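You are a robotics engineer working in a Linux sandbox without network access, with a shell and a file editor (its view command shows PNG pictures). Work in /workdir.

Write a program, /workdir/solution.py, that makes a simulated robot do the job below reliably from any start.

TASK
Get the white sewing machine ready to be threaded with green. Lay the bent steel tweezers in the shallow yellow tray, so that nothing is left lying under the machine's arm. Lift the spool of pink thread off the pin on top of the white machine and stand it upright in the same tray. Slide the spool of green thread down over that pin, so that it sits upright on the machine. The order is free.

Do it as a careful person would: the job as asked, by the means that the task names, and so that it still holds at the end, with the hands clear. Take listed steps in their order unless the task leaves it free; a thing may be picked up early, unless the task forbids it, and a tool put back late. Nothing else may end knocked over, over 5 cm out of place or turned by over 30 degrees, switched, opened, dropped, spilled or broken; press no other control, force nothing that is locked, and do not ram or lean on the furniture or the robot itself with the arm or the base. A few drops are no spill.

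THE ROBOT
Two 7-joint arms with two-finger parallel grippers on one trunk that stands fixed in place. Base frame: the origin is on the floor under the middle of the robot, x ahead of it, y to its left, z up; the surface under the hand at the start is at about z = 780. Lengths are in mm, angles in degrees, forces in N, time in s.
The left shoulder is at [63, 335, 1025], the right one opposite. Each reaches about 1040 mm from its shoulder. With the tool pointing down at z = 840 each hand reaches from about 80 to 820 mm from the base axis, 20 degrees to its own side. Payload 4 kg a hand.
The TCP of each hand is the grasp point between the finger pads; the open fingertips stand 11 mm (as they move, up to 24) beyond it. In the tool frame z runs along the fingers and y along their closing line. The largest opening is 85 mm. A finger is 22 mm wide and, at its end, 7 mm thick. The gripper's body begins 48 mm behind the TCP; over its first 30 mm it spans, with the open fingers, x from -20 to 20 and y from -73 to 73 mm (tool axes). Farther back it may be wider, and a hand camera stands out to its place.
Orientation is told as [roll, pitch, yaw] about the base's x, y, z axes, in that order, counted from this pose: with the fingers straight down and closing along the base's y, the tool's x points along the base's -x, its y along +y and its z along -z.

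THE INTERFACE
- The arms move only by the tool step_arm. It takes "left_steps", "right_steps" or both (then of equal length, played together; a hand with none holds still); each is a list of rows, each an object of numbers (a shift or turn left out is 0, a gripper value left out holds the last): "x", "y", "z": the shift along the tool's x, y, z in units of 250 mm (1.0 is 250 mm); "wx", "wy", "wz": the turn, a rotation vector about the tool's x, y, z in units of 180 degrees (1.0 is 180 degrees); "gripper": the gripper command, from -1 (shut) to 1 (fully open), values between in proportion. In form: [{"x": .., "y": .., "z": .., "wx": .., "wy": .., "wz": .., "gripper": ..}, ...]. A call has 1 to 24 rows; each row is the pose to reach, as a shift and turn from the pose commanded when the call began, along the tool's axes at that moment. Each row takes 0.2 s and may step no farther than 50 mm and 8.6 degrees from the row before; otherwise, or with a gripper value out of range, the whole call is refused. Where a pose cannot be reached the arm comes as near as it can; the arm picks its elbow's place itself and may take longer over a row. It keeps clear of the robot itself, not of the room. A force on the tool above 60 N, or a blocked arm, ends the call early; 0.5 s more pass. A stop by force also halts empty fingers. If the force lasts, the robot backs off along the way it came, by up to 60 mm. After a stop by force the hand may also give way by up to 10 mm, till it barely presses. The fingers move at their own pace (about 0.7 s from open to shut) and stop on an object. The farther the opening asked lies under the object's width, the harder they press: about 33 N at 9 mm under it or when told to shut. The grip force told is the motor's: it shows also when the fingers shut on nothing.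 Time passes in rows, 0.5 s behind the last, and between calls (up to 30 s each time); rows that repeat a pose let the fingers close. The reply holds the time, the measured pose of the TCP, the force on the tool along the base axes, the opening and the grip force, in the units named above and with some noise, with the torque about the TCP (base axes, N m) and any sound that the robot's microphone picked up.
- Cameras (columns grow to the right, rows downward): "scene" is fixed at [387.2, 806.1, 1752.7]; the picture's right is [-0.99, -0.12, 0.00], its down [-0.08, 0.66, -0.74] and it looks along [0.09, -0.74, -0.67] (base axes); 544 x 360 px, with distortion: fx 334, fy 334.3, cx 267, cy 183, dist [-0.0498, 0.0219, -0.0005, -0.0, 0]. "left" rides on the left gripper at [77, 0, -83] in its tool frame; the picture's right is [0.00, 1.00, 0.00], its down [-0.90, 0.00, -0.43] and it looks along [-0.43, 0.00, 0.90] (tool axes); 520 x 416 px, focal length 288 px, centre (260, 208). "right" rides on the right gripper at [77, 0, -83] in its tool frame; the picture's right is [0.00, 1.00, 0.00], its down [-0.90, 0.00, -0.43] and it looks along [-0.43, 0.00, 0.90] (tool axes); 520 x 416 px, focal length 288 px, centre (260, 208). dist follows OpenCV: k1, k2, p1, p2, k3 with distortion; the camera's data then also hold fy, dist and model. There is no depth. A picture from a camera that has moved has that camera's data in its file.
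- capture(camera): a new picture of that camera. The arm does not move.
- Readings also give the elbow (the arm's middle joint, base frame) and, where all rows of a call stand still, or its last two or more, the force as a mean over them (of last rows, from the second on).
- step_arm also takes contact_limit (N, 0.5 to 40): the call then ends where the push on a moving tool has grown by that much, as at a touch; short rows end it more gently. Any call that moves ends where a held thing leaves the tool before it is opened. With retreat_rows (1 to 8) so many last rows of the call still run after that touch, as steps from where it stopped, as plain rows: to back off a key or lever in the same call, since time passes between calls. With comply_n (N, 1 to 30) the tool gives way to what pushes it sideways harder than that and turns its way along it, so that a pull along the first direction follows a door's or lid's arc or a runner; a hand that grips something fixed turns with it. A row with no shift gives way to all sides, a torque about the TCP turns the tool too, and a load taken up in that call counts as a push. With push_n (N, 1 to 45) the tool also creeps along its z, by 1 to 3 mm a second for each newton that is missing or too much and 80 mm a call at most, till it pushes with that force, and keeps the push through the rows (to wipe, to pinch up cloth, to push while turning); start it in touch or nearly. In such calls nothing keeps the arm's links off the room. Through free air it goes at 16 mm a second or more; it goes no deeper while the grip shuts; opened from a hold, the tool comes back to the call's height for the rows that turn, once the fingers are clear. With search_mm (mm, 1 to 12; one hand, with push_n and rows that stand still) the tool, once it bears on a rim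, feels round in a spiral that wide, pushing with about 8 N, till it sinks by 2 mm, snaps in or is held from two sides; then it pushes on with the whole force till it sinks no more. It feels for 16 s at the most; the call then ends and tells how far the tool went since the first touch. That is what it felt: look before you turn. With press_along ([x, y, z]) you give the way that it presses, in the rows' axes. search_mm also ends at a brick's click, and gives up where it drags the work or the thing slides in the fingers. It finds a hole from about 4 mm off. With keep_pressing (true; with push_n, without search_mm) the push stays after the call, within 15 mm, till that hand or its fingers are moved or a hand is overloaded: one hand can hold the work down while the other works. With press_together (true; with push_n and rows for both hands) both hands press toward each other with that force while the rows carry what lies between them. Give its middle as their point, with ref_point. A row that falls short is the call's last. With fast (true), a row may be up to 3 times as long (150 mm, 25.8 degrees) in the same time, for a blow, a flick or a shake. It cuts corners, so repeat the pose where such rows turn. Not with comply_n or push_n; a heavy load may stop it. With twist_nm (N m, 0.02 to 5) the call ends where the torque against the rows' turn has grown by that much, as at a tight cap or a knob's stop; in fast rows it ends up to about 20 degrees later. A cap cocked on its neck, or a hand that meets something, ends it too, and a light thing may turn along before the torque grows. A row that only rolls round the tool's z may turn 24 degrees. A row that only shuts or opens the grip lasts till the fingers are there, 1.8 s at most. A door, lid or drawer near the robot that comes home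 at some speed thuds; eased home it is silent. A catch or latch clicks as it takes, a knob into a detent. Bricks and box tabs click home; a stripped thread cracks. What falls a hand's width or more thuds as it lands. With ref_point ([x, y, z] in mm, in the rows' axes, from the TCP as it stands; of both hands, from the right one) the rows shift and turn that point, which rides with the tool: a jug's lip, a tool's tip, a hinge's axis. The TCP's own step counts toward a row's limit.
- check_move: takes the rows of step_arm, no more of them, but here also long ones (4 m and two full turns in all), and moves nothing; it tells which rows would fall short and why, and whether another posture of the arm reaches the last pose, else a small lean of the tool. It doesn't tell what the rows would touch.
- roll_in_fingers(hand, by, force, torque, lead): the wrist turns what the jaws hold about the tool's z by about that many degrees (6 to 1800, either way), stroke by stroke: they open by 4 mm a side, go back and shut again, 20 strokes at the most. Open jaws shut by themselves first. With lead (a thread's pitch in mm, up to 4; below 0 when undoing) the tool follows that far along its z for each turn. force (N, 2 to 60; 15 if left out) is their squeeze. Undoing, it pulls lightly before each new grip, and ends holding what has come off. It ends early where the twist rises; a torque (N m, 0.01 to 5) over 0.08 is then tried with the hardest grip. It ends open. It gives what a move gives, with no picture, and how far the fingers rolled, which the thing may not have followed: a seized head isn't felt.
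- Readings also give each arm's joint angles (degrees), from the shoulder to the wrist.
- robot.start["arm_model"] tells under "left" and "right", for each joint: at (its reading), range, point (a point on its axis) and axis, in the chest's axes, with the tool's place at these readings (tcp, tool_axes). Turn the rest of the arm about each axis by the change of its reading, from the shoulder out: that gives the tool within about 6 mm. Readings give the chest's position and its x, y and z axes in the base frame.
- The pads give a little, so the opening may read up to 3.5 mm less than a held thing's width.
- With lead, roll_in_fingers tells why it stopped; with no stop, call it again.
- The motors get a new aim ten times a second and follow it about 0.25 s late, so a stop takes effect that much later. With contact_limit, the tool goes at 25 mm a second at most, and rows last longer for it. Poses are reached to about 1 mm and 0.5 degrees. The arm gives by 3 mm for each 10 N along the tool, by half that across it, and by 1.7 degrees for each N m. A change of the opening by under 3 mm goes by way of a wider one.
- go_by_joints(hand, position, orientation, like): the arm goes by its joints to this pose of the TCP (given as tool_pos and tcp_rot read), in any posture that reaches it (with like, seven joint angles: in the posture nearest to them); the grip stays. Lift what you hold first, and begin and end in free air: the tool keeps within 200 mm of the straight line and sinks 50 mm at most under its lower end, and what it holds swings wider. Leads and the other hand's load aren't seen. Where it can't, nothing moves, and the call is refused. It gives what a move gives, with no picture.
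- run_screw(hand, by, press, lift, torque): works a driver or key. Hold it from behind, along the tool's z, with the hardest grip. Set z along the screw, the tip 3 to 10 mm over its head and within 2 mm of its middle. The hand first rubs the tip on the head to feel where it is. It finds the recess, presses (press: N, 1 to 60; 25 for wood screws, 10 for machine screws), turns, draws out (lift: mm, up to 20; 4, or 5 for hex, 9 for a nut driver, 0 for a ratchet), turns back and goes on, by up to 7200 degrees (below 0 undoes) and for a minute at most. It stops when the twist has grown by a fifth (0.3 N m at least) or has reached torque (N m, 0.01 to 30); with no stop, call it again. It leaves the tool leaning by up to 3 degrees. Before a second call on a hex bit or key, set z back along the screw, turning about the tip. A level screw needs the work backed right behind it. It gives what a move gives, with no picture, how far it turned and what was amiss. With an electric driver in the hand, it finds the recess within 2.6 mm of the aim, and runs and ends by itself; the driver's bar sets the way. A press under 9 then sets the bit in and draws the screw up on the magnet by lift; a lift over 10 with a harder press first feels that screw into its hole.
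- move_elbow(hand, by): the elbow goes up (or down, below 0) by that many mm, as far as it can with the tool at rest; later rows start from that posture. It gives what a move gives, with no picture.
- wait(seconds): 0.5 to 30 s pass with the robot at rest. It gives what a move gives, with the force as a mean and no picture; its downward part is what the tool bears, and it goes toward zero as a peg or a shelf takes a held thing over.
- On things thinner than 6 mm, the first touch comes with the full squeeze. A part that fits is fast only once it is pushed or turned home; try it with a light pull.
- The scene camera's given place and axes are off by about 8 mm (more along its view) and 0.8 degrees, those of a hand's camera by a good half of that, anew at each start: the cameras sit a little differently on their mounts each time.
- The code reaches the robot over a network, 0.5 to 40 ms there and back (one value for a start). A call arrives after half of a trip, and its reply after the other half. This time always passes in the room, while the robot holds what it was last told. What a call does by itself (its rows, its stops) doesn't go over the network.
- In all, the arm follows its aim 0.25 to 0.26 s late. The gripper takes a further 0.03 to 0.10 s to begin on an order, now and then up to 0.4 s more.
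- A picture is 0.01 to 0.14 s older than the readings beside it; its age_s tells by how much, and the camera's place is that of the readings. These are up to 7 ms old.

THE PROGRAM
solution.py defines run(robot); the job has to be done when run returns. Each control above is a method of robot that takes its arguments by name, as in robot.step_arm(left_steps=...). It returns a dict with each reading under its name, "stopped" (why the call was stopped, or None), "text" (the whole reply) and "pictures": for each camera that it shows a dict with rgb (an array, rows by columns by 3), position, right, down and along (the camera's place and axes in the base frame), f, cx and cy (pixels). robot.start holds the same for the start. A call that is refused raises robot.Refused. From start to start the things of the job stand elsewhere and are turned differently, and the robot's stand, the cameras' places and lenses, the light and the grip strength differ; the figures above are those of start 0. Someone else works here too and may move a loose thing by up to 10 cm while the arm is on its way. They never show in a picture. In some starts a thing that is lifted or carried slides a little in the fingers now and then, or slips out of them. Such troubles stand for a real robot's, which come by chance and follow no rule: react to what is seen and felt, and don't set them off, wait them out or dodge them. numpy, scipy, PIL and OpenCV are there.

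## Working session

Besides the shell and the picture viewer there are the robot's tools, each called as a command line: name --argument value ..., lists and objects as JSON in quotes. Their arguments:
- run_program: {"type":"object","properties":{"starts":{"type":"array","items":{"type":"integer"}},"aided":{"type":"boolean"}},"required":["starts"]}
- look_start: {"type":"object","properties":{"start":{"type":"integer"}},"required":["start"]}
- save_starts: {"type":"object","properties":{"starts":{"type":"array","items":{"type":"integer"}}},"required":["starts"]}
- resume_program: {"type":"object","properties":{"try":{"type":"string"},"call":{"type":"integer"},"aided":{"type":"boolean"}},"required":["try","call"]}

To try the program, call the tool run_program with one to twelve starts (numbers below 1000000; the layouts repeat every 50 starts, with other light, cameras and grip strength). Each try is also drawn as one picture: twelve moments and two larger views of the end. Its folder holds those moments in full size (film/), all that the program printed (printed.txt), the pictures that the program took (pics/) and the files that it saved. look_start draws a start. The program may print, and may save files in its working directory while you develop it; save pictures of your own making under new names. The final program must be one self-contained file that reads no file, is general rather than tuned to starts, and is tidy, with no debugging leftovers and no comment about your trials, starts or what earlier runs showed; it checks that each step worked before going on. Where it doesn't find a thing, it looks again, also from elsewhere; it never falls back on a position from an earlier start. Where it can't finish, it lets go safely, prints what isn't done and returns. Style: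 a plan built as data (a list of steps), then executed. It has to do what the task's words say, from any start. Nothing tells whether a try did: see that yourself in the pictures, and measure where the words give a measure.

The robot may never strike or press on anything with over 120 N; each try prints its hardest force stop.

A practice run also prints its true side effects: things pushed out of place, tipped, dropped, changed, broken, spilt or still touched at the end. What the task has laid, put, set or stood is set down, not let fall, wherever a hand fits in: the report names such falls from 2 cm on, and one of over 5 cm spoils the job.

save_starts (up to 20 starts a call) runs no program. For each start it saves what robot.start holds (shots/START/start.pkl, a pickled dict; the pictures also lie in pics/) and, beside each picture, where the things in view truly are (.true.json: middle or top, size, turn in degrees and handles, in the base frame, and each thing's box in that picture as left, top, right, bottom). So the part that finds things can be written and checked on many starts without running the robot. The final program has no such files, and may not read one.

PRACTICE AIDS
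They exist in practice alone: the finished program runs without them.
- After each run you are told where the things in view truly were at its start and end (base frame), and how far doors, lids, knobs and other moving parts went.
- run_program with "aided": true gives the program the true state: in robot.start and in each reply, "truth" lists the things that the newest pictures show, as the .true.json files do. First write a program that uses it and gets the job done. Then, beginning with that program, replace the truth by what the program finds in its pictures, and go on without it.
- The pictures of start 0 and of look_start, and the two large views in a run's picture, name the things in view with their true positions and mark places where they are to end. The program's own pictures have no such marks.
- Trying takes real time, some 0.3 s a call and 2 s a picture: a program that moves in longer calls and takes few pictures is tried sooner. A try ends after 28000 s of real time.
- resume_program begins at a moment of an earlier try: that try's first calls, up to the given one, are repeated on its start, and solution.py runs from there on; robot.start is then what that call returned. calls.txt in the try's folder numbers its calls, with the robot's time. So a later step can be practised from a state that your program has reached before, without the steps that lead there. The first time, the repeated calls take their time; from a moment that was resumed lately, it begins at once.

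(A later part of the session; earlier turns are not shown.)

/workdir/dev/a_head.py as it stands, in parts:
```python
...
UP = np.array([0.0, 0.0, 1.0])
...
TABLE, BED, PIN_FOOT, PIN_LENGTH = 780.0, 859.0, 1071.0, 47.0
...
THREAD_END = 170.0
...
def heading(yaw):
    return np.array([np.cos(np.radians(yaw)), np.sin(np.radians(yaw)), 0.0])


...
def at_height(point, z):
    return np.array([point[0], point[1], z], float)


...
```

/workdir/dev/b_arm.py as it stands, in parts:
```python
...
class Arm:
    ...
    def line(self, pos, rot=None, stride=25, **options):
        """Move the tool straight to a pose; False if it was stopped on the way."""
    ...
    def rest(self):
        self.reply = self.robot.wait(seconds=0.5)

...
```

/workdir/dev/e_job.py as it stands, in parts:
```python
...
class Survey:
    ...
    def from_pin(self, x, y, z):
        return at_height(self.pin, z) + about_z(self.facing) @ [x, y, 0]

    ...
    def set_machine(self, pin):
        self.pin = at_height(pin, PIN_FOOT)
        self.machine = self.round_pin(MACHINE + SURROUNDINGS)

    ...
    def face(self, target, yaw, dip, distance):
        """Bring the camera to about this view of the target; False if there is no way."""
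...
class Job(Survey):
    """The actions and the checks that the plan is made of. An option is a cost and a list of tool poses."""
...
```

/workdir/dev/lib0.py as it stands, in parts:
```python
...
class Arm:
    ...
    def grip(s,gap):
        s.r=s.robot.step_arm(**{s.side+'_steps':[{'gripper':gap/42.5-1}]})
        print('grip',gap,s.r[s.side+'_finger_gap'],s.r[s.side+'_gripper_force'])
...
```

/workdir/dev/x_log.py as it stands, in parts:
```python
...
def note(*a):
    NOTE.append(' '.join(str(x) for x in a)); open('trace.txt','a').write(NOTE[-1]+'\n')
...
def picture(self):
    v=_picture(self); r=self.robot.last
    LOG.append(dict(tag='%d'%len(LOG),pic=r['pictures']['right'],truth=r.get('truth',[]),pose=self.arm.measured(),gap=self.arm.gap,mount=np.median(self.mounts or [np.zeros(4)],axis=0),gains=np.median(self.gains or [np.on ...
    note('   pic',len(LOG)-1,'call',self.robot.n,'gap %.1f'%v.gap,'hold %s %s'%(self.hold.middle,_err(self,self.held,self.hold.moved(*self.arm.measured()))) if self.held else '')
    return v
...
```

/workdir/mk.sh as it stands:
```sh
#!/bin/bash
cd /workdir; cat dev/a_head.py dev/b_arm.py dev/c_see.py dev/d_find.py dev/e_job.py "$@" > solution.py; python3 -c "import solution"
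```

```bash
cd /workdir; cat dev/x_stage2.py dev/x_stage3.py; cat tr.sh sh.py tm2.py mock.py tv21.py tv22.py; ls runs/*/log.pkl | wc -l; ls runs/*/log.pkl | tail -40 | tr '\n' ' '
```

```text
# ---- dev staging: leave the pink spool lying in the tray and the green one on the bed
def stage_drop(job, name, spot, yaws, dip, roll):
    rng = np.random.default_rng(int(job.pin[0] * 7))
    opts = []
    for yaw in yaws:
        rot = aim(yaw, dip) @ about_z(roll)
        pos = spot - rot @ job.hold.middle
        poses = [(pos - rot[:, 2] * 130 + 30 * UP, rot), (pos, rot)]
        if job.room(poses, 46) > 2: opts.append((rng.uniform(0, 30), poses))
    o = job.arm.travel(opts)
    job.advance(o[1][1]); job.release(46); job.fallen.add(name); job.withdraw(o[1][0]); note("STAGED", name)
def stage_pink(job):
    job.staged_pink = True; rng = np.random.default_rng(int(job.pin[0] * 5))
    job.locate("pink spool"); job.pick_spool("pink spool")
    stage_drop(job, "pink spool", job.things["tray"].middle + [rng.uniform(-22, 22), rng.uniform(-35, 35), 42], range(0, 360, 20), 100, 0)
def stage_green(job):
    job.staged_green = True; rng = np.random.default_rng(int(job.pin[0] * 3))
    job.locate("green spool"); job.pick_spool("green spool")
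    stage_drop(job, "green spool", job.from_pin(rng.uniform(-75, -60), rng.uniform(105, 150), BED + 36), range(-25, 26, 5), 22, rng.choice([-60, 60]))
PLAN.insert(1, Step("stage pink", [stage_pink], lambda job: hasattr(job, "staged_pink")))
PLAN.insert(3, Step("stage green", [stage_green], lambda job: hasattr(job, "staged_green")))


# ---- dev staging: leave the pink spool lying beside the machine and forget where
def stage_pink(job):
    job.staged_pink = True; rng = np.random.default_rng(int(job.pin[0] * 5 + job.things["green spool"].middle[1]))
    job.locate("pink spool"); job.pick_spool("pink spool")
    left = job.pin[1] < -140 or rng.uniform() < .5
    opts = []
    for k in range(300):
        spot = job.from_pin(rng.uniform(-30, 60), rng.uniform(320, 380) if left else rng.uniform(-220, -140), TABLE + 50)
        rot = aim(rng.uniform(-40, 60), rng.uniform(25, 50)) @ about_z(rng.choice([-70, 70]))
        pos = spot - rot @ job.hold.middle
        poses = [(pos - rot[:, 2] * 130 + 30 * UP, rot), (pos, rot)]
        if job.room(poses, 46) > 4: opts.append((rng.uniform(0, 30), poses))
    job.face(job.things["tray"].middle, 0, 52, 300)
    keep = SNAG_ZONE[:]; SNAG_ZONE[:] = [([0, 0, 0], [1, 1, 1], 0)]
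    o = job.arm.travel(opts); SNAG_ZONE[:] = keep
    if not o: raise Failure("no staging")
    job.advance(o[1][1]); job.release(46); job.fallen.add("pink spool"); job.withdraw(o[1][0]); note("STAGED", job.things["pink spool"].middle - job.pin)
    job.things["pink spool"] = Spool(job.from_pin(-380, 300, TABLE + 4), UP)
PLAN[:] = [Step("stage pink", [stage_pink], lambda job: hasattr(job, "staged_pink")), PLAN[1]]
#!/bin/bash
# compact trace: tr.sh run [from [to]] (robot seconds)
python3 - "$@" <<'P'
import sys,re
run=sys.argv[1]; a=float(sys.argv[2]) if len(sys.argv)>2 else 0; b=float(sys.argv[3]) if len(sys.argv)>3 else 1e9
t=0; out=[]
for l in open('/workdir/runs/%s/trace.txt'%run):
    l=l.rstrip()
    m=re.match(r' *(\d+\.\d) (\w+)',l)
    if m: t=float(m[1])
    if not a<=t<=b: continue
    l=re.sub(r'cpu [\d.]+|stopped in row|\(right hand\): the force on the tool changed by as much as was asked; the|\(right hand\):|; the commanded pose.*?(?=\[|$)|cost -?\d+|call \d+|gap 8\d\.\d|->','',l)
    l=re.sub(r'(\d)\.(?=[ \]])',r'\1',l); l=re.sub(r'-0(?=[ \]])','0',l); l=re.sub(r' +',' ',l).replace('[ ','[').replace(' ]',']').strip()
    if m and m[2]=='locate' and 'FAIL' not in l: continue
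    if m and m[2] in('travel','approach'): out.append('\n' if m[2]=='travel' else ' ')
    out.append(l+'; ')
print(''.join(out))
P
"""sh.py run cols scale [run/]idx[:x,y,w,h|:tw|gr|pi|tr[:size]] ... -> pics/z.png"""
import sys,functools; from vd import *
run,cols,sc=sys.argv[1],int(sys.argv[2]),float(sys.argv[3]); ims=[]
load=functools.lru_cache(lambda r:pickle.load(open('runs/%s/log.pkl'%r,'rb')))
for a in sys.argv[4:]:
    r=run
    if '/' in a: r,a=a.split('/')
    L=load(r); i,*b=a.split(':'); e=L[int(i)]; im=e['pic']['rgb']
    if b:
        if ',' in b[0]: x,y,w,h=map(int,b[0].split(','))
        else:
            n={'tw':'bent tweezers','gr':'thread spool','pi':'thread spool','tr':'empty parts tray'}[b[0]]; w=h=int(b[1]) if len(b)>1 else 60
            v=View(e['pic'],e['gap'],e['mount']); P=[np.array(o.get('centre') or o['top']) for o in e['truth'] if o['name']==n]
            p=v.project(min(P,key=lambda p:np.linalg.norm(v.project(p)-[260,220]))); x,y=int(p[0]-w/2),int(p[1]-h/2)
        im=cv2.copyMakeBorder(im,300,300,300,300,0)[y+300:y+300+h,x+300:x+300+w]
    im=cv2.resize(im,None,fx=sc,fy=sc,interpolation=cv2.INTER_CUBIC); cv2.putText(im,i,(3,14),0,.5,(255,0,0),1); ims.append(im)
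grid(ims,cols)
"""planner test: dropped things at random places. tm2.py name seed count"""
from tm import *
import tm,io,contextlib
name={'g':'green spool','p':'pink spool','t':'tweezers'}[sys.argv[1]]; rng=np.random.default_rng(int(sys.argv[2]))
for k in range(int(sys.argv[3])):
    n=int(rng.choice([3,9,13,26,10,17,22])); m=Mock(n,Kinematics); j=Job(m)
    with contextlib.redirect_stdout(io.StringIO()): j.park_left(); j.find_machine()
    T=j.things; tray=T['tray']; kind=rng.choice(os.environ.get('K','bedfront,table,bytray,intray,bed').split(','))
    if name!='tweezers': T['tweezers']=Tweezers(tray.middle+4*UP,heading(57))
    if name=='green spool': T['pink spool']=Spool(tray.middle+[-14,36,21.5],UP)
    for _ in range(1000):
        yaw=rng.uniform(0,360)
        if kind=='bedfront': yaw=rng.choice([90,270])+rng.normal()*20; p=j.from_pin(rng.uniform(-165,-130),rng.uniform(-60,270),TABLE)
        if kind=='table': p=j.from_pin(rng.uniform(-480,-140),rng.uniform(-150,450),TABLE)
        if kind=='bytray': p=at_height(tray.middle,TABLE)+rng.uniform(-90,90,3)*[1,1,0]
        if kind=='intray': p=tray.middle+rng.uniform(-1,1,3)*[30,45,0]
        if kind=='bed': p=j.from_pin(rng.uniform(-100,-10),rng.uniform(70,250),BED)
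        if kind=='left': p=j.from_pin(rng.uniform(-120,110),rng.uniform(280,520),TABLE)
        if kind=='right': p=j.from_pin(rng.uniform(-120,90),rng.uniform(-300,-80),TABLE)
        if kind=='top': p=j.from_pin(rng.uniform(-75,10),rng.uniform(-45,45),PIN_FOOT)
        t=Tweezers(p+4*UP,heading(yaw)) if name=='tweezers' else Spool(p+14*UP,heading(yaw))
        pts=t.points() if name=='tweezers' else np.vstack([t.along(-21,0,21)+np.cross(UP,t.axis)*s for s in(-13,0,13)])
        if clearance(j.machine+j.loose(name,'tweezers'),pts).min()>0 and (tray.inside(p)>0)==(kind=='intray'): break
    else: continue
    T[name]=t; j.fallen.add(name); b=io.StringIO(); t0=time.time()
    with contextlib.redirect_stdout(b): ok=carry_out(j,PLAN['tpg'.index(sys.argv[1])])[0]
    o=b.getvalue(); import re
    print('OK  ' if ok else 'FAIL',n,kind,np.round((p-j.pin)[:2]),int(yaw),'%ds'%(time.time()-t0),re.sub(r'Trying to [^:]*:|the |green spool|pink spool|there is |\n','',o)[:150],m.bad[:1] or '',flush=True)
"""kinematics-only stand-in for the robot, for planner tests"""
import pickle,json,numpy as np,warnings
from scipy.spatial.transform import Rotation as Rot
R0=np.diag([-1.,1,-1])
class Mock:
    class Refused(Exception): pass
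    def __init__(s,n,Kin):
        s.start=pickle.load(open(f'shots/{n}/start.pkl','rb'))
        s.start['truth']=json.load(open(f'shots/{n}/pics/000_scene.true.json'))['things']
        s.K={a:Kin(s.start,a) for a in('left','right')}; s.q={a:s.K[a].at.copy() for a in s.K}
        s.gap={a:85. for a in s.K}; s.f={a:0. for a in s.K}; s.t=0; s.bad=[]; s.trav=0
    def rep(s):
        r=dict(stopped=None,clock=s.t,text='')
        for a in s.K:
            p,R,_,_=s.K[a].forward(s.q[a])
            with warnings.catch_warnings():
                warnings.simplefilter('ignore'); e=Rot.from_matrix(R[0]@R0).as_euler('xyz',degrees=True)
            r.update({a+'_tool_pos':p[0].tolist(),a+'_tcp_rot':e.tolist(),a+'_joint angles':s.q[a].tolist(),a+'_finger_gap':s.gap[a],a+'_gripper_force':s.f[a],a+'_ft_force':[0,0,0]})
        return r
    def wait(s,seconds): return s.rep()
    def capture(s,camera): return dict(truth=s.start['truth'],pictures={camera:None})
    def go_by_joints(s,hand,position,orientation,like):
        R=Rot.from_euler('xyz',orientation,degrees=True).as_matrix()@R0
        q,ok=s.K[hand].solve(np.array(position),R,np.array([like]),10); s.t+=1+np.abs(q[0]-s.q[hand]).max()/20; s.q[hand]=q[0]; return s.rep()
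    def step_arm(s,left_steps=None,right_steps=None,**k):
        a='left' if left_steps else 'right'; p,R,_,_=s.K[a].forward(s.q[a]); p=p[0];R=R[0]
        for r in left_steps or right_steps:
            if 'gripper' in r: s.gap[a]=(r['gripper']+1)*42.5; s.f[a]=40.*(r['gripper']==-1)
            P=p+R@[r.get(c,0)*250 for c in 'xyz']; Q=R@Rot.from_rotvec([r.get(c,0)*np.pi for c in('wx','wy','wz')]).as_matrix()
            q,ok=s.K[a].solve(P,Q,s.q[a][None],8); s.q[a]=q[0]; s.t+=.2
            if not ok[0]: s.bad.append(np.round(P))
        s.t+=.5
        return s.rep()
"""new find_spools on all logs: errors, state and hole depth"""
from vd import *
import sys,collections,time
runs=sorted({r.split('/')[1] for p in sys.argv[2:] for r in glob.glob('runs/%s/log.pkl'%p)})[int(sys.argv[1])::2]
OLD={}; exec(''.join(open('dev_044/'+f).read() for f in('a_head.py','b_arm.py','c_see.py','d_find.py')),OLD)
R=[]; PREV={(r['run'],r['tag'],r['c']):r['old'] for k in '01' for r in pickle.load(open('tv21_%sa.pkl'%k,'rb'))}
for run in runs:
  for e in entries(run):
    if 'near' not in e or not e['mount'].any() or e['pin'] is None: continue
    s,v=replay(e); T=[o for o in e['truth'] if o['name']=='thread spool']
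    if e['held']: v.hide(v.from_tool(np.array(block((-30,30),(-16,16),(-20,45),n=2))))
    for n,c in SPOOLS.items():
        if n==e['held']: continue
        rests=functools.partial(s.rests,slack=25); t=time.time()
        F=find_spools(v,c,(TABLE,BED,PIN_FOOT),rests)[:1]; t=time.time()-t
        G=[PREV[run,e['tag'],c]] if PREV[run,e['tag'],c] else []; G=[Spool(*g) for g in G]
        r=dict(run=run,tag=e['tag'],c=c,t=t,new=F and tuple(F[0]),old=G and tuple(G[0]))
        if (F or G) and T:
            sp=(F or G)[0]; o=min(T,key=lambda o:np.linalg.norm(sp.middle-(o.get('centre') or o['top']))); r['truth']=o
            ax=sp.axis*np.sign((v.position-sp.middle)@sp.axis); r['depth']=hole_depth(v,sp.middle+ax*21.5,ax); r['dist']=np.linalg.norm(v.position-sp.middle); r['cos']=unit(v.position-sp.middle)@ax
            p=v.project(sp.middle).astype(int); r['crop']=draw(v,[],(p[0]-32,p[1]-32,64,64),2) if abs(p[0]-260)<400 and abs(p[1]-208)<400 else None
        R.append(r)
pickle.dump(R,open('tv21_%s.pkl'%sys.argv[1],'wb'))
from vd import *
import collections
R=pickle.load(open('tv21_0.pkl','rb'))+pickle.load(open('tv21_1.pkl','rb'))
print(len(R),'mean t',np.mean([r['t'] for r in R]))
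C=collections.Counter(); ims=[]; D=collections.defaultdict(list)
def st(t): return '-' if not t else 'U' if t[1][2]>.9 else 'I' if t[1][2]<-.9 else 'L'
for r in R:
    o=r.get('truth'); tt='?' if not o else 'U' if o['tilt']<20 else 'I' if o['tilt']>160 else 'L'
    err=lambda t: np.linalg.norm((t[0]-(o.get('centre') or o['top']))[:2]) if t and o else -1
    k=(tt,st(r['old']),st(r['new'])); C[k]+=1
    if r['new'] and o and r['new'][0][2]<1000 and r['depth'] is not None: D[tt].append(r['depth'])
    odd=(o and (st(r['new'])!=tt or err(r['new'])>12 or (r['old'] and err(r['new'])>err(r['old'])+2))) or (not o and (r['new'] or r['old']))
    if odd:
        print(len(ims),r['run'],r['tag'],r['c'],k,'err %.0f %.0f'%(err(r['old']),err(r['new'])),o and ('depth',r['depth'] and round(float(r['depth']),2),'dist %d cos %.2f'%(r['dist'],r['cos'])))
        if r.get('crop') is not None: im=r['crop'].copy(); cv2.putText(im,str(len(ims)),(2,12),0,.45,(255,0,0),1); ims.append(im)
print(sorted(C.items()))
for k,d in D.items(): print(k,len(d),np.percentile(d,[0,1,5,50,100]) if k=='U' else np.sort(d))
if ims: grid(ims,10)
90
runs/031_start28/log.pkl runs/031_start29/log.pkl runs/036_start106/log.pkl runs/036_start111/log.pkl runs/036_start113/log.pkl runs/036_start116/log.pkl runs/036_start121/log.pkl runs/036_start155/log.pkl runs/036_start29/log.pkl runs/036_start54/log.pkl runs/036_start62/log.pkl runs/036_start77/log.pkl runs/045_start114/log.pkl runs/046_start10/log.pkl runs/046_start17/log.pkl runs/046_start3/log.pkl runs/046_start65/log.pkl runs/047_start200/log.pkl runs/047_start201/log.pkl runs/047_start202/log.pkl runs/047_start206/log.pkl runs/047_start207/log.pkl runs/047_start208/log.pkl runs/047_start214/log.pkl runs/047_start216/log.pkl runs/047_start218/log.pkl runs/047_start222/log.pkl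 runs/047_start223/log.pkl runs/047_start224/log.pkl runs/053_start303/log.pkl runs/053_start307/log.pkl runs/053_start309/log.pkl runs/053_start326/log.pkl runs/054_start353/log.pkl runs/054_start357/log.pkl runs/054_start359/log.pkl runs/055_start403/log.pkl runs/055_start407/log.pkl runs/055_start409/log.pkl runs/055_start422/log.pkl 
```

```bash
cd /workdir; for s in 30 31 33 36 38 39; do echo == $s; wc -l runs/056_start$s/calls.txt; sed -n 46,66p runs/056_start$s/calls.txt | awk '{printf "%s:%s:%s ", $1,$2,substr($4,1,4)}'; echo; done; cat runs/058_start35/solution.py | tail -40; cat runs/058_start35/printed.txt | tail
```

```text
== 30
137 runs/056_start30/calls.txt
46:144.7:wait 47:144.7:capt 48:154.6:go_b 49:157.9:go_b 50:158.9:wait 51:158.9:capt 52:165.3:go_b 53:166.3:wait 54:166.3:capt 55:169.9:step 56:171.0:step 57:175.3:step 58:177.9:step 59:178.9:wait 60:178.9:capt 61:183.1:step 62:184.1:wait 63:184.2:capt 64:186.2:step 65:190.4:step 66:195.1:step 
== 31
131 runs/056_start31/calls.txt
46:147.1:wait 47:147.1:capt 48:156.4:go_b 49:159.8:go_b 50:160.8:wait 51:160.9:capt 52:169.5:go_b 53:170.6:wait 54:170.6:capt 55:174.2:step 56:175.4:step 57:179.7:step 58:182.3:step 59:183.3:wait 60:183.3:capt 61:187.4:step 62:188.5:wait 63:188.5:capt 64:190.3:step 65:194.5:step 66:199.2:step 
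== 33
123 runs/056_start33/calls.txt
46:150.7:capt 47:157.7:go_b 48:158.8:wait 49:158.8:capt 50:162.2:step 51:163.3:step 52:167.6:step 53:170.3:step 54:171.4:wait 55:171.4:capt 56:175.4:step 57:176.4:wait 58:176.4:capt 59:178.4:step 60:182.5:step 61:187.2:step 62:198.3:go_b 63:201.9:go_b 64:205.5:go_b 65:206.5:wait 66:206.5:capt 
== 36
124 runs/056_start36/calls.txt
46:158.0:go_b 47:159.0:wait 48:159.0:capt 49:166.0:go_b 50:167.0:wait 51:167.1:capt 52:170.7:step 53:171.8:step 54:176.1:step 55:178.8:step 56:179.8:wait 57:179.9:capt 58:184.2:step 59:185.2:wait 60:185.2:capt 61:187.1:step 62:191.2:step 63:195.9:step 64:210.1:go_b 65:216.6:go_b 66:220.8:go_b 
== 38
125 runs/056_start38/calls.txt
46:153.9:go_b 47:155.3:step 48:156.3:wait 49:156.3:capt 50:167.5:go_b 51:168.5:wait 52:168.6:capt 53:176.6:go_b 54:177.7:wait 55:177.7:capt 56:181.2:step 57:182.4:step 58:186.7:step 59:189.4:step 60:190.4:wait 61:190.4:capt 62:194.5:step 63:195.5:wait 64:195.5:capt 65:197.5:step 66:201.7:step 
== 39
123 runs/056_start39/calls.txt
46:147.4:capt 47:160.3:go_b 48:161.3:wait 49:161.3:capt 50:168.0:go_b 51:169.0:wait 52:169.0:capt 53:172.4:step 54:173.5:step 55:177.8:step 56:180.4:step 57:181.4:wait 58:181.4:capt 59:185.6:step 60:186.7:wait 61:186.7:capt 62:188.7:step 63:192.8:step 64:197.6:step 65:208.3:go_b 66:213.2:go_b 
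        tcp = self.kinematics.forward(np.linspace(now, goal, 21))[0]
        bulge = np.linalg.norm(tcp - np.linspace(tcp[0], tcp[-1], 21), axis=1).max()
        if bulge > 110 or tcp[:, 2].min() < min(tcp[0, 2], tcp[-1, 2]) - 30:
            return self.swing((now + goal) / 2) and self.swing(goal, pose)
        pos, rot = pose or [a[0] for a in self.kinematics.forward(goal)[:2]]
        with warnings.catch_warnings():
            warnings.simplefilter("ignore")
            angles = Rot.from_matrix(rot @ TOOL_AT_ZERO).as_euler("xyz", degrees=True)
        try:
            self.reply = self.robot.go_by_joints(hand=self.side, position=pos.tolist(), orientation=angles.tolist(),
                                                 like=goal.tolist())
        except self.robot.Refused:
            return False
        self.pos, self.rot = self.measured() if self.reply["stopped"] else (pos, rot)
        return not self.reply["stopped"]

    def travel(self, options):
        """Go to the first pose of the best option (cost, poses, ...) that can be carried out, and return it."""
        ranked = self.postures(options)
        for index, goal in [ranked[k * k] for k in range(12) if k * k < len(ranked)]:
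            route, before = self.route(goal), self.reply
            if route and all(self.swing(via) for via in route[:-1]) and self.swing(goal, options[index][1][0]):
                return options[index]
            if self.reply is not before and self.reply["stopped"]:
                break
        return None




def run(robot):
    np.set_printoptions(precision=1, suppress=True, linewidth=200)
    arm = Arm(robot, "right", lambda: [])
    def show(tag):
        print(tag, arm.reading("tool_pos"), arm.reading("ft_force"), "gap", arm.gap, str(arm.reply["stopped"])[:60])
    show("start")
    back, rise = -heading(0), UP * (THREAD_END - PIN_LENGTH)
    for shift in [(rise + 70 * back) / 4] * 4 + [80 * back] * 2:
        arm.line(arm.pos + shift, stride=8); show("step")
    robot.capture(camera="right")
start [ 846.6 -205.7 1163.1] [-0.8  0.1 -0.2] gap 27.7 None
step [ 829.1 -205.7 1193.9] [ 0.7  0.1 -0.2] gap 27.7 None
step [ 811.6 -206.1 1225.4] [1.  0.3 0.2] gap 0.0 stopped in row 5 (right hand): the held thing left the tool;
step [ 794.1 -206.  1256.1] [ 0.7 -0.2 -0.1] gap 0.0 None
step [ 777.  -206.4 1287.1] [-0.4 -0.1 -0.7] gap 0.0 None
step [ 696.7 -206.2 1287. ] [-0.3  0.5  0.1] gap 0.0 None
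step [ 616.9 -206.  1286.5] [ 0.4  0.1 -0.5] gap 0.0 None
```

```bash
cd /workdir; cat > dev/x_views.py <<'E'

def _views(robot):
    j = Job(robot); j.set_machine(np.array([852, -205, 1071.]))
    j.arm.grip(85)
    def pinkpos():
        T = [o for o in robot.last.get('truth', []) if o['name'] == 'thread spool' and (o.get('centre') or o['top'])[2] > 830]
        return np.array(T[0].get('centre') or T[0]['top']) if T else None
    p = None
    for t, yaw, dip, d in ((j.from_pin(0, 0, 1081), 0, 45, 240), (j.from_pin(-45, 150, BED), 0, 45, 240), (j.from_pin(-60, 110, 980), 0, 25, 330)):
        if j.face(t, yaw, dip, d):
            j.picture(); q = pinkpos(); p = p if q is None else q
            note([o for o in robot.last['truth'] if o['name'] == 'thread spool'])
    for yaw, dip, d in ((-30, 35, 220), (30, 35, 220), (0, 45, 190), (0, 20, 220)):
        if j.face(p, yaw, dip, d): j.picture(); note([o for o in robot.last['truth'] if o['name'] == 'thread spool'])
_run = _views
E
./mk.sh dev/x_log.py dev/x_views.py
```

```text
(no output)
```

resume_program --try "056_start35" --call 66 --aided true

```text
start 35: the program ran to its end; ended at 212 s after 9 calls; force stops 0; side effects: spool pink tipped; spool pink was dropped, not set down; picture: runs/060_start35/film.png
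truly, at the start (base frame, mm): bent tweezers middle [818.0, -76.0, 865.0], turned 62.0 degrees; empty parts tray top [520.0, 180.0, 782.0], turned -90.0 degrees; thread spool middle [852.0, -205.0, 1093.0], turned 96.0 degrees; thread spool middle [405.0, -141.0, 801.0], turned 102.0 degrees; front machine spool pin top [852.0, -205.0, 1071.0], turned -90.0 degrees
truly, at the end (base frame, mm): bent tweezers middle [524.0, 182.0, 787.0], turned 57.0 degrees; empty parts tray top [520.0, 180.0, 782.0], turned -90.0 degrees; thread spool middle [878.0, -41.0, 903.0], turned 137.0 degrees; thread spool middle [405.0, -141.0, 801.0], turned 102.0 degrees; front machine spool pin top [852.0, -205.0, 1071.0], turned -90.0 degrees; front machine stitch length dial middle [746.0, -208.0, 944.0], turned to 40.0 degrees (shut 0.0, open 120.0); sewing machine middle [807.0, -102.0, 949.0], turned -90.0 degrees; front machine reverse lever middle [745.0, -208.0, 890.0], slid to -0.0 (shut 0.0, open 13.0); front machine bobbin cover middle [796.0, -2.0, 861.0], slid to 0.0 (shut 0.0, open 32.0); front machine stitch dial middle [746.0, -208.0, 1010.0], turned to 0.0 degrees (shut 0.0, open 180.0); bobbin middle [797.0, 0.0, 853.0], turned -90.0 degrees; front machine needle clamp screw middle [830.0, -14.0, 910.0], turned to 0.0 degrees (shut 0.0, open 180.0); needle thread middle [793.0, 23.0, 867.0]; bobbin thread middle [791.0, 26.0, 858.0]; front machine needle bar middle [830.0, 0.0, 930.0], slid to 0.0 (shut 0.0, open 32.0); front machine presser foot lever middle [848.0, -23.0, 914.0], turned to -0.0 degrees (shut 0.0, open 62.0)
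truly, parts that move: front machine stitch dial turns from 0 (shut) to 180 (open) degrees: 0 at the start, 0 to 0 on the way, 0 at the end; front machine stitch length dial turns from 0 (shut) to 120 (open) degrees: 40 at the start, 40 to 40 on the way, 40 at the end; front machine tension dial turns from 0 (shut) to 200 (open) degrees: 80 at the start, 80 to 80 on the way, 80 at the end; front machine handwheel turns from 0 (shut) to 360 (open) degrees: -0 at the start, -0 to -0 on the way, -0 at the end; front machine reverse lever slides from 0 (shut) to 13 (open) mm: -0 at the start, -0 to -0 on the way, -0 at the end; tweezers leg turns from 0 (shut) to 3 (open) degrees: -0 at the start, -0 to 3.1 on the way, -0 at the end; rear machine stitch dial turns from 0 (shut) to 180 (open) degrees: 0 at the start, 0 to 0 on the way, 0 at the end; front machine presser foot slides from 0 (shut) to 9 (open) mm: -0 at the start, -0 to -0 on the way, -0 at the end
```

```bash
cd /workdir; cat runs/060_start35/trace.txt | cut -c1-400; ls runs/060_start35 runs/060_start35/film runs/060_start35/pics; python3 sh.py 060_start35 3 1 0 1 2
```

```text
 205.2 travel -> cost 0 [ 722. -205. 1145.] yaw 0 dip 26 cpu 0.3
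   pic 0 call 5 gap 85.2 
[{'name': 'thread spool', 'centre': [878.0, -41.0, 903.0], 'size': [28.0, 28.0, 43.0], 'yaw': 137.0, 'tilt': 90, 'foot_top_z': [883.0, 923.0]}, {'name': 'thread spool', 'centre': [405.0, -141.0, 801.0], 'size': [28.0, 28.0, 43.0], 'yaw': 102.0, 'tilt': 0, 'foot_top_z': [780.0, 823.0]}]
 211.2 travel -> cost 4 [682. -89. 923.] yaw 14 dip 26 cpu 0.4
   pic 1 call 9 gap 85.2 
[{'name': 'thread spool', 'centre': [878.0, -41.0, 903.0], 'size': [28.0, 28.0, 43.0], 'yaw': 137.0, 'tilt': 90, 'foot_top_z': [883.0, 923.0]}, {'name': 'thread spool', 'centre': [405.0, -141.0, 801.0], 'size': [28.0, 28.0, 43.0], 'yaw': 102.0, 'tilt': 0, 'foot_top_z': [780.0, 823.0]}]
 212.2 travel -> None cpu 0.0
 212.2 travel -> None cpu 0.0
 212.2 travel -> None cpu 0.0
 212.2 travel -> None cpu 0.0
 212.2 travel -> None cpu 0.0
runs/060_start35:
calls.txt
film
film.png
joints.txt
log.pkl
pics
printed.txt
solution.py
trace.txt

runs/060_start35/film:
00_0s.png
01_27s.png
02_55s.png
03_88s.png
04_100s.png
05_113s.png
06_123s.png
07_138s.png
08_160s.png
09_179s.png
10_201s.png
11_212s.png

runs/060_start35/pics:
085_right.json
085_right.png
091_right.json
091_right.png
096_right.json
096_right.pngTraceback (most recent call last):
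  File "/workdir/sh.py", line 8, in <module>
    L=load(r); i,*b=a.split(':'); e=L[int(i)]; im=e['pic']['rgb']
                                    ~^^^^^^^^
IndexError: list index out of range
```

View /workdir/pics/z.png

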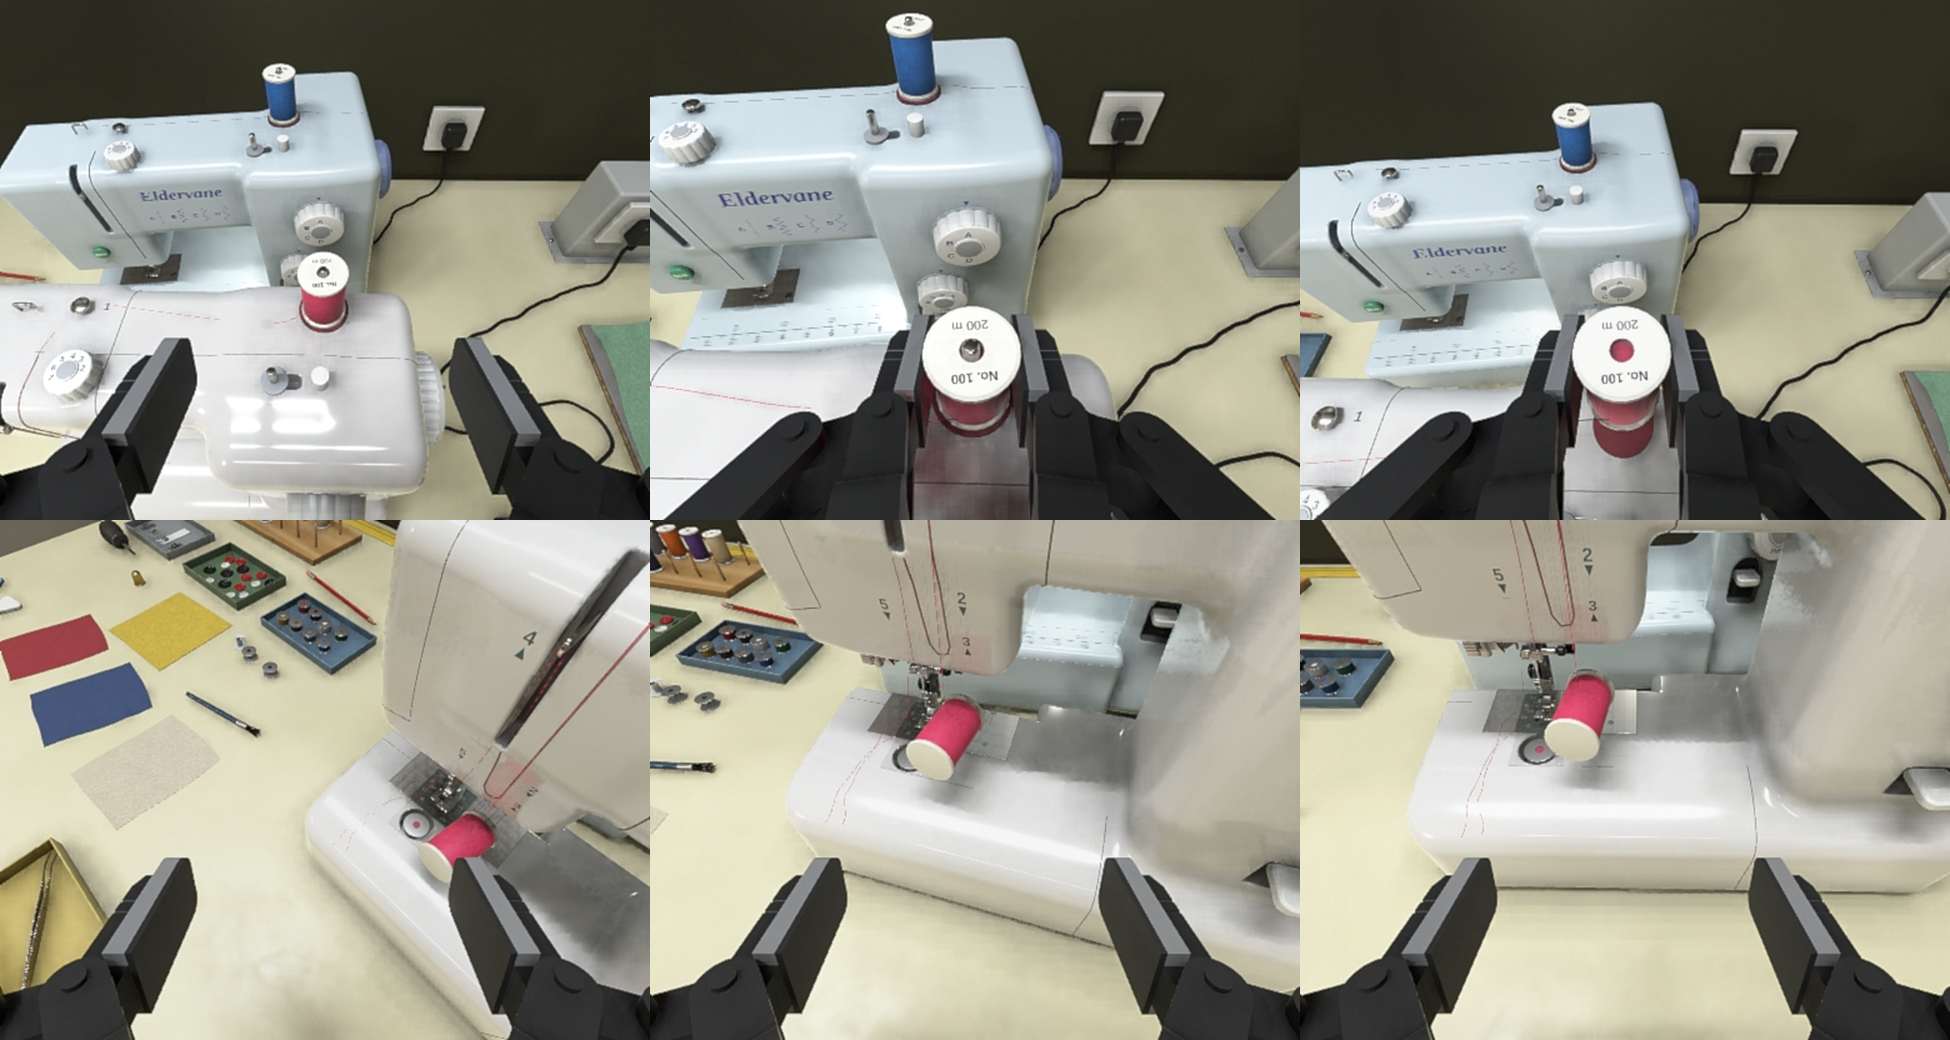

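```bash
cd /workdir; cp pics/z.png pics/hang_old.png; python3 sh.py 060_start35 2 1.6 0 1
```

```text
(no output)
```

View /workdir/pics/z.png

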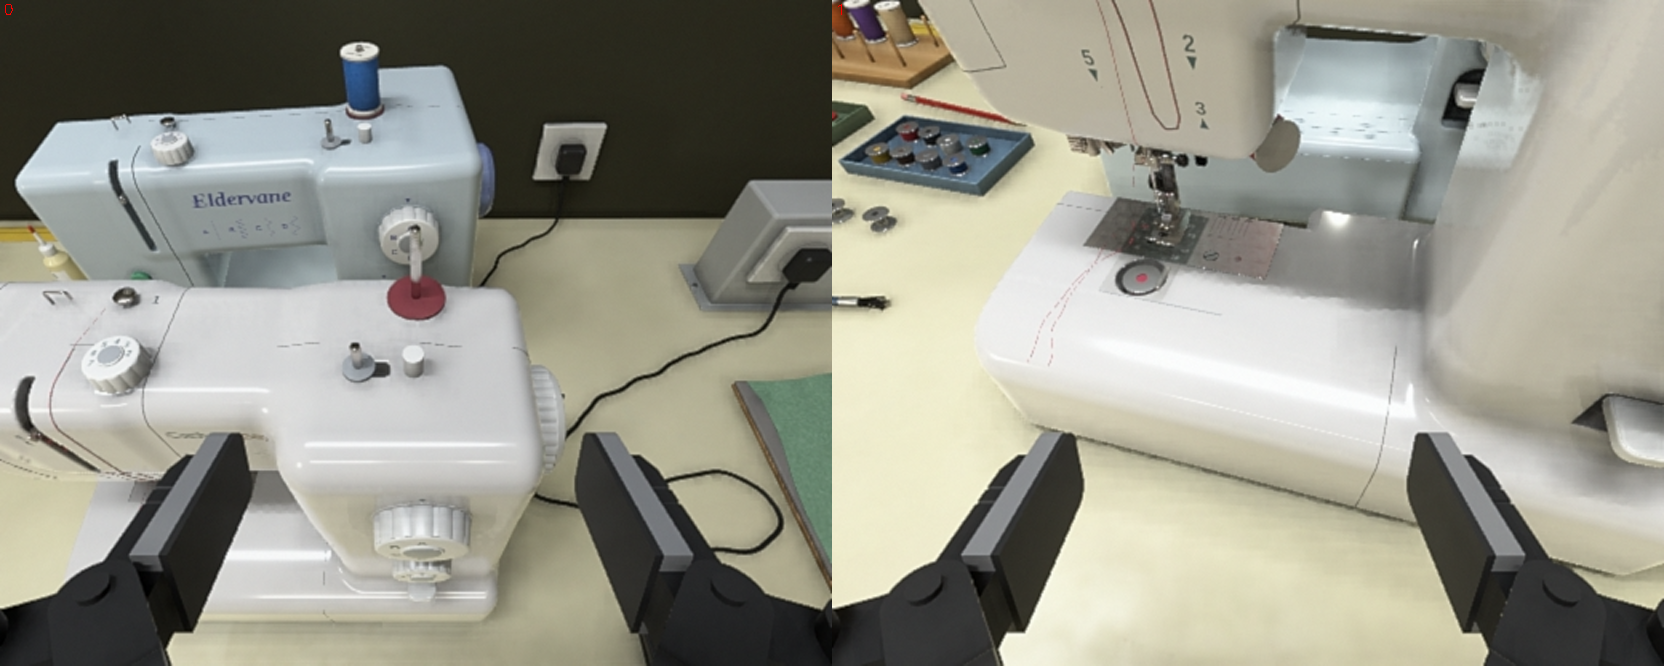

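```bash
cd /workdir; cat > dev/x_views.py <<'E'

PIN = [852, -205, 1071.]; DROP = None
def _views(robot):
    j = Job(robot); j.set_machine(np.array(PIN)); arm = j.arm
    rng = np.random.default_rng(); time.sleep(rng.uniform(0, .5))
    back, rise = -heading(0), UP * (THREAD_END - PIN_LENGTH)
    share = rng.uniform(*DROP) if DROP else 2
    for k, shift in enumerate((rise + 70 * back + rng.normal(size=3), 160 * back)):
        if share > k and arm.gap > 20: arm.line(arm.pos + shift * min(1, share - k), stride=8)
    print("at", np.round(arm.pos - j.pin), "gap", arm.gap, "share %.2f" % share)
    if arm.gap > 20: arm.grip(33)
    arm.rest(); arm.grip(85)
    def pinkpos():
        T = [o for o in robot.last.get('truth', []) if o['name'] == 'thread spool' and (o['tilt'] > 3 or o['centre'][2] > 810)]
        return T[0] if T else None
    p = None
    for t, yaw, dip, d in ((j.from_pin(0, 0, 1081), 0, 45, 240), (j.from_pin(-45, 150, BED), 0, 45, 240), (j.from_pin(-220, 80, TABLE), 75, 52, 430)):
        if (p is None or t[2] > 800) and j.face(t, yaw, dip, d):
            j.picture(); p = pinkpos() or p
    if p is None: return print("not seen")
    print("pink", np.array(p['centre']) - at_height(j.pin, 0), p['yaw'], p['tilt'])
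    if p['centre'][2] > 880:
      for yaw, dip, d in ((-30, 35, 220), (30, 35, 220), (0, 45, 190), (0, 25, 220)):
        if j.face(np.array(p['centre']), yaw, dip, d): j.picture()
_run = _views
E
./mk.sh dev/x_log.py dev/x_views.py
```

```text
(no output)
```

resume_program --try "056_start35" --call 60 --aided true

```text
start 35: the program ran to its end; ended at 220 s after 24 calls; force stops 0; side effects: spool pink tipped; spool pink was dropped, not set down; picture: runs/061_start35/film.png
truly, at the start (base frame, mm): bent tweezers middle [818.0, -76.0, 865.0], turned 62.0 degrees; empty parts tray top [520.0, 180.0, 782.0], turned -90.0 degrees; thread spool middle [852.0, -205.0, 1093.0], turned 96.0 degrees; thread spool middle [405.0, -141.0, 801.0], turned 102.0 degrees; front machine spool pin top [852.0, -205.0, 1071.0], turned -90.0 degrees
truly, at the end (base frame, mm): bent tweezers middle [524.0, 182.0, 787.0], turned 57.0 degrees; empty parts tray top [520.0, 180.0, 782.0], turned -90.0 degrees; thread spool middle [752.0, -182.0, 1070.0], turned -2.0 degrees; thread spool middle [405.0, -141.0, 801.0], turned 102.0 degrees; front machine spool pin top [852.0, -205.0, 1071.0], turned -90.0 degrees; front machine stitch dial middle [746.0, -208.0, 1010.0], turned to 0.0 degrees (shut 0.0, open 180.0); front machine bobbin winder middle [806.0, -178.0, 1076.0], slid to -0.0 (shut 0.0, open 10.0); thread from the spool middle [811.0, -121.0, 1072.0]; front machine stitch length dial middle [746.0, -208.0, 944.0], turned to 40.0 degrees (shut 0.0, open 120.0); front machine tension dial middle [808.0, -62.0, 1073.0], turned to 80.0 degrees (shut 0.0, open 200.0); front machine take-up lever middle [791.0, -19.0, 1047.0], slid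 to 0.0 (shut 0.0, open 46.0); front machine reverse lever middle [745.0, -208.0, 890.0], slid to -0.0 (shut 0.0, open 13.0); front machine handwheel middle [816.0, -278.0, 1000.0], turned to -0.0 degrees (shut 0.0, open 360.0); sewing machine middle [807.0, -102.0, 949.0], turned -90.0 degrees; front machine needle bar middle [830.0, 0.0, 930.0], slid to 0.0 (shut 0.0, open 32.0); front machine threader grip middle [826.0, 22.0, 917.0], turned to -0.0 degrees (shut 0.0, open 10.0)
truly, parts that move: front machine stitch dial turns from 0 (shut) to 180 (open) degrees: 0 at the start, 0 to 0 on the way, 0 at the end; front machine stitch length dial turns from 0 (shut) to 120 (open) degrees: 40 at the start, 40 to 40 on the way, 40 at the end; front machine tension dial turns from 0 (shut) to 200 (open) degrees: 80 at the start, 80 to 80 on the way, 80 at the end; front machine handwheel turns from 0 (shut) to 360 (open) degrees: -0 at the start, -0 to -0 on the way, -0 at the end; front machine reverse lever slides from 0 (shut) to 13 (open) mm: -0 at the start, -0 to -0 on the way, -0 at the end; tweezers leg turns from 0 (shut) to 3 (open) degrees: -0 at the start, -0 to 3.1 on the way, -0 at the end; rear machine stitch dial turns from 0 (shut) to 180 (open) degrees: 0 at the start, 0 to 0 on the way, 0 at the end; front machine presser foot slides from 0 (shut) to 9 (open) mm: -0 at the start, -0 to -0 on the way, -0 at the end
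at [-48.  -1. 168.] gap 0.0 share 2.00
pink [-100.   23. 1070.] -2.0 83
```

resume_program --try "056_start35" --call 60 --aided true

```text
start 35: the program ran to its end; ended at 212 s after 22 calls; force stops 0; side effects: spool pink tipped; spool pink was dropped, not set down; picture: runs/062_start35/film.png
truly, at the start (base frame, mm): bent tweezers middle [818.0, -76.0, 865.0], turned 62.0 degrees; empty parts tray top [520.0, 180.0, 782.0], turned -90.0 degrees; thread spool middle [852.0, -205.0, 1093.0], turned 96.0 degrees; thread spool middle [405.0, -141.0, 801.0], turned 102.0 degrees; front machine spool pin top [852.0, -205.0, 1071.0], turned -90.0 degrees
truly, at the end (base frame, mm): bent tweezers middle [524.0, 182.0, 787.0], turned 57.0 degrees; empty parts tray top [520.0, 180.0, 782.0], turned -90.0 degrees; thread spool middle [785.0, -36.0, 901.0], turned -43.0 degrees; front machine spool pin top [852.0, -205.0, 1071.0], turned -90.0 degrees; front machine bobbin cover middle [796.0, -2.0, 861.0], slid to 0.0 (shut 0.0, open 32.0); needle thread middle [793.0, 23.0, 867.0]; bobbin middle [797.0, 0.0, 853.0], turned -90.0 degrees; bobbin thread middle [791.0, 26.0, 858.0]; thread from the spool middle [792.0, -35.0, 1006.0]; front machine needle clamp screw middle [830.0, -14.0, 910.0], turned to 0.0 degrees (shut 0.0, open 180.0); front machine needle bar middle [830.0, 0.0, 930.0], slid to 0.0 (shut 0.0, open 32.0); front machine threader grip middle [826.0, 22.0, 917.0], turned to -0.0 degrees (shut 0.0, open 10.0); sewing machine middle [807.0, -102.0, 949.0], turned -90.0 degrees; front machine presser foot middle [843.0, -1.0, 895.0], slid to -0.0 (shut 0.0, open 9.0); front machine presser foot lever middle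 [848.0, -23.0, 914.0], turned to -0.0 degrees (shut 0.0, open 62.0); front machine take-up lever middle [791.0, -19.0, 1047.0], slid to 0.0 (shut 0.0, open 46.0)
truly, parts that move: front machine bobbin winder slides from 0 (shut) to 10 (open) mm: 0 at the start, 0 to 0 on the way, 0 at the end; front machine tension dial turns from 0 (shut) to 200 (open) degrees: 80 at the start, 80 to 80 on the way, 80 at the end; front machine stitch dial turns from 0 (shut) to 180 (open) degrees: 0 at the start, 0 to 0 on the way, 0 at the end; rear machine bobbin winder slides from 0 (shut) to 10 (open) mm: 0 at the start, 0 to 0 on the way, 0 at the end; rear machine stitch dial turns from 0 (shut) to 180 (open) degrees: 0 at the start, 0 to 0 on the way, 0 at the end; front machine stitch length dial turns from 0 (shut) to 120 (open) degrees: 40 at the start, 40 to 40 on the way, 40 at the end; rear machine tension dial turns from 0 (shut) to 200 (open) degrees: 80 at the start, 80 to 80 on the way, 80 at the end; rear machine stitch length dial turns from 0 (shut) to 120 (open) degrees: 40 at the start, 40 to 40 on the way, 40 at the end
at [-47.  -1. 166.] gap 0.0 share 2.00
pink [-67. 169. 901.] -43.0 90
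```

resume_program --try "056_start35" --call 60 --aided true

```text
start 35: the program ran to its end; ended at 214 s after 25 calls; force stops 0; side effects: spool pink tipped; picture: runs/063_start35/film.png
truly, at the start (base frame, mm): bent tweezers middle [818.0, -76.0, 865.0], turned 62.0 degrees; empty parts tray top [520.0, 180.0, 782.0], turned -90.0 degrees; thread spool middle [852.0, -205.0, 1093.0], turned 96.0 degrees; thread spool middle [405.0, -141.0, 801.0], turned 102.0 degrees; front machine spool pin top [852.0, -205.0, 1071.0], turned -90.0 degrees
truly, at the end (base frame, mm): bent tweezers middle [524.0, 182.0, 787.0], turned 57.0 degrees; empty parts tray top [520.0, 180.0, 782.0], turned -90.0 degrees; thread spool middle [815.0, -231.0, 1081.0], turned 105.0 degrees; front machine spool pin top [852.0, -205.0, 1071.0], turned -90.0 degrees; front machine stitch dial middle [746.0, -208.0, 1010.0], turned to 0.0 degrees (shut 0.0, open 180.0); front machine bobbin winder middle [806.0, -178.0, 1076.0], slid to -0.0 (shut 0.0, open 10.0); front machine stitch length dial middle [746.0, -208.0, 944.0], turned to 40.0 degrees (shut 0.0, open 120.0); front machine handwheel middle [816.0, -278.0, 1000.0], turned to -0.0 degrees (shut 0.0, open 360.0); thread from the spool middle [815.0, -126.0, 1077.0]; front machine tension dial middle [808.0, -62.0, 1073.0], turned to 80.0 degrees (shut 0.0, open 200.0); front machine reverse lever middle [745.0, -208.0, 890.0], slid to -0.0 (shut 0.0, open 13.0); sewing machine middle [807.0, -102.0, 949.0], turned -90.0 degrees; front machine power switch middle [796.0, -273.0, 834.0], turned to -0.0 degrees (shut 0.0, open 24.0); rear machine stitch dial middle [973.0, -199.0, 1008.0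], turned to 0.0 degrees (shut 0.0, open 180.0); rear machine bobbin winder middle [1010.0, -141.0, 1073.0], slid to 0.0 (shut 0.0, open 10.0); front machine presser foot middle [843.0, -1.0, 895.0], slid to -0.0 (shut 0.0, open 9.0)
truly, parts that move: front machine bobbin winder slides from 0 (shut) to 10 (open) mm: 0 at the start, 0 to 0 on the way, -0 at the end; front machine tension dial turns from 0 (shut) to 200 (open) degrees: 80 at the start, 80 to 80 on the way, 80 at the end; front machine stitch dial turns from 0 (shut) to 180 (open) degrees: 0 at the start, 0 to 0 on the way, 0 at the end; rear machine bobbin winder slides from 0 (shut) to 10 (open) mm: 0 at the start, 0 to 0 on the way, 0 at the end; rear machine stitch dial turns from 0 (shut) to 180 (open) degrees: 0 at the start, 0 to 0 on the way, 0 at the end; front machine stitch length dial turns from 0 (shut) to 120 (open) degrees: 40 at the start, 40 to 40 on the way, 40 at the end; rear machine tension dial turns from 0 (shut) to 200 (open) degrees: 80 at the start, 80 to 80 on the way, 80 at the end; rear machine stitch length dial turns from 0 (shut) to 120 (open) degrees: 40 at the start, 40 to 40 on the way, 40 at the end
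at [-49.   0. 167.] gap 0.0 share 2.00
pink [ -37.  -26. 1081.] 105.0 92
```

resume_program --try "056_start35" --call 60 --aided true

```text
start 35: the program ran to its end; ended at 200 s after 13 calls; force stops 0; side effects: spool pink tipped; spool pink was dropped, not set down; picture: runs/064_start35/film.png
truly, at the start (base frame, mm): bent tweezers middle [818.0, -76.0, 865.0], turned 62.0 degrees; empty parts tray top [520.0, 180.0, 782.0], turned -90.0 degrees; thread spool middle [852.0, -205.0, 1093.0], turned 96.0 degrees; thread spool middle [405.0, -141.0, 801.0], turned 102.0 degrees; front machine spool pin top [852.0, -205.0, 1071.0], turned -90.0 degrees
truly, at the end (base frame, mm): bent tweezers middle [524.0, 182.0, 787.0], turned 57.0 degrees; empty parts tray top [520.0, 180.0, 782.0], turned -90.0 degrees; thread spool middle [878.0, -43.0, 903.0], turned -141.0 degrees; front machine spool pin top [852.0, -205.0, 1071.0], turned -90.0 degrees; front machine bobbin cover middle [796.0, -2.0, 861.0], slid to 0.0 (shut 0.0, open 32.0); bobbin middle [797.0, 0.0, 853.0], turned -90.0 degrees; needle thread middle [793.0, 23.0, 867.0]; front machine needle clamp screw middle [830.0, -14.0, 910.0], turned to 0.0 degrees (shut 0.0, open 180.0); front machine needle bar middle [830.0, 0.0, 930.0], slid to 0.0 (shut 0.0, open 32.0); front machine presser foot middle [843.0, -1.0, 895.0], slid to -0.0 (shut 0.0, open 9.0); front machine presser foot lever middle [848.0, -23.0, 914.0], turned to -0.0 degrees (shut 0.0, open 62.0); front machine threader grip middle [826.0, 22.0, 917.0], turned to -0.0 degrees (shut 0.0, open 10.0); sewing machine middle [807.0, -102.0, 949.0], turned -90.0 degrees; front machine needle threader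 middle [824.0, 25.0, 943.0], slid to -0.0 (shut 0.0, open 34.0); front machine reverse lever middle [745.0, -208.0, 890.0], slid to -0.0 (shut 0.0, open 13.0); front machine stitch length dial middle [746.0, -208.0, 944.0], turned to 40.0 degrees (shut 0.0, open 120.0)
truly, parts that move: front machine bobbin winder slides from 0 (shut) to 10 (open) mm: 0 at the start, 0 to 0 on the way, 0 at the end; front machine tension dial turns from 0 (shut) to 200 (open) degrees: 80 at the start, 80 to 80 on the way, 80 at the end; front machine stitch dial turns from 0 (shut) to 180 (open) degrees: 0 at the start, 0 to 0 on the way, 0 at the end; rear machine bobbin winder slides from 0 (shut) to 10 (open) mm: 0 at the start, 0 to 0 on the way, 0 at the end; rear machine stitch dial turns from 0 (shut) to 180 (open) degrees: 0 at the start, 0 to 0 on the way, 0 at the end; front machine stitch length dial turns from 0 (shut) to 120 (open) degrees: 40 at the start, 40 to 40 on the way, 40 at the end; rear machine tension dial turns from 0 (shut) to 200 (open) degrees: 80 at the start, 80 to 80 on the way, 80 at the end; rear machine stitch length dial turns from 0 (shut) to 120 (open) degrees: 40 at the start, 40 to 40 on the way, 40 at the end
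at [-47.   1. 166.] gap 0.1 share 2.00
pink [ 26. 162. 903.] -141.0 90
```

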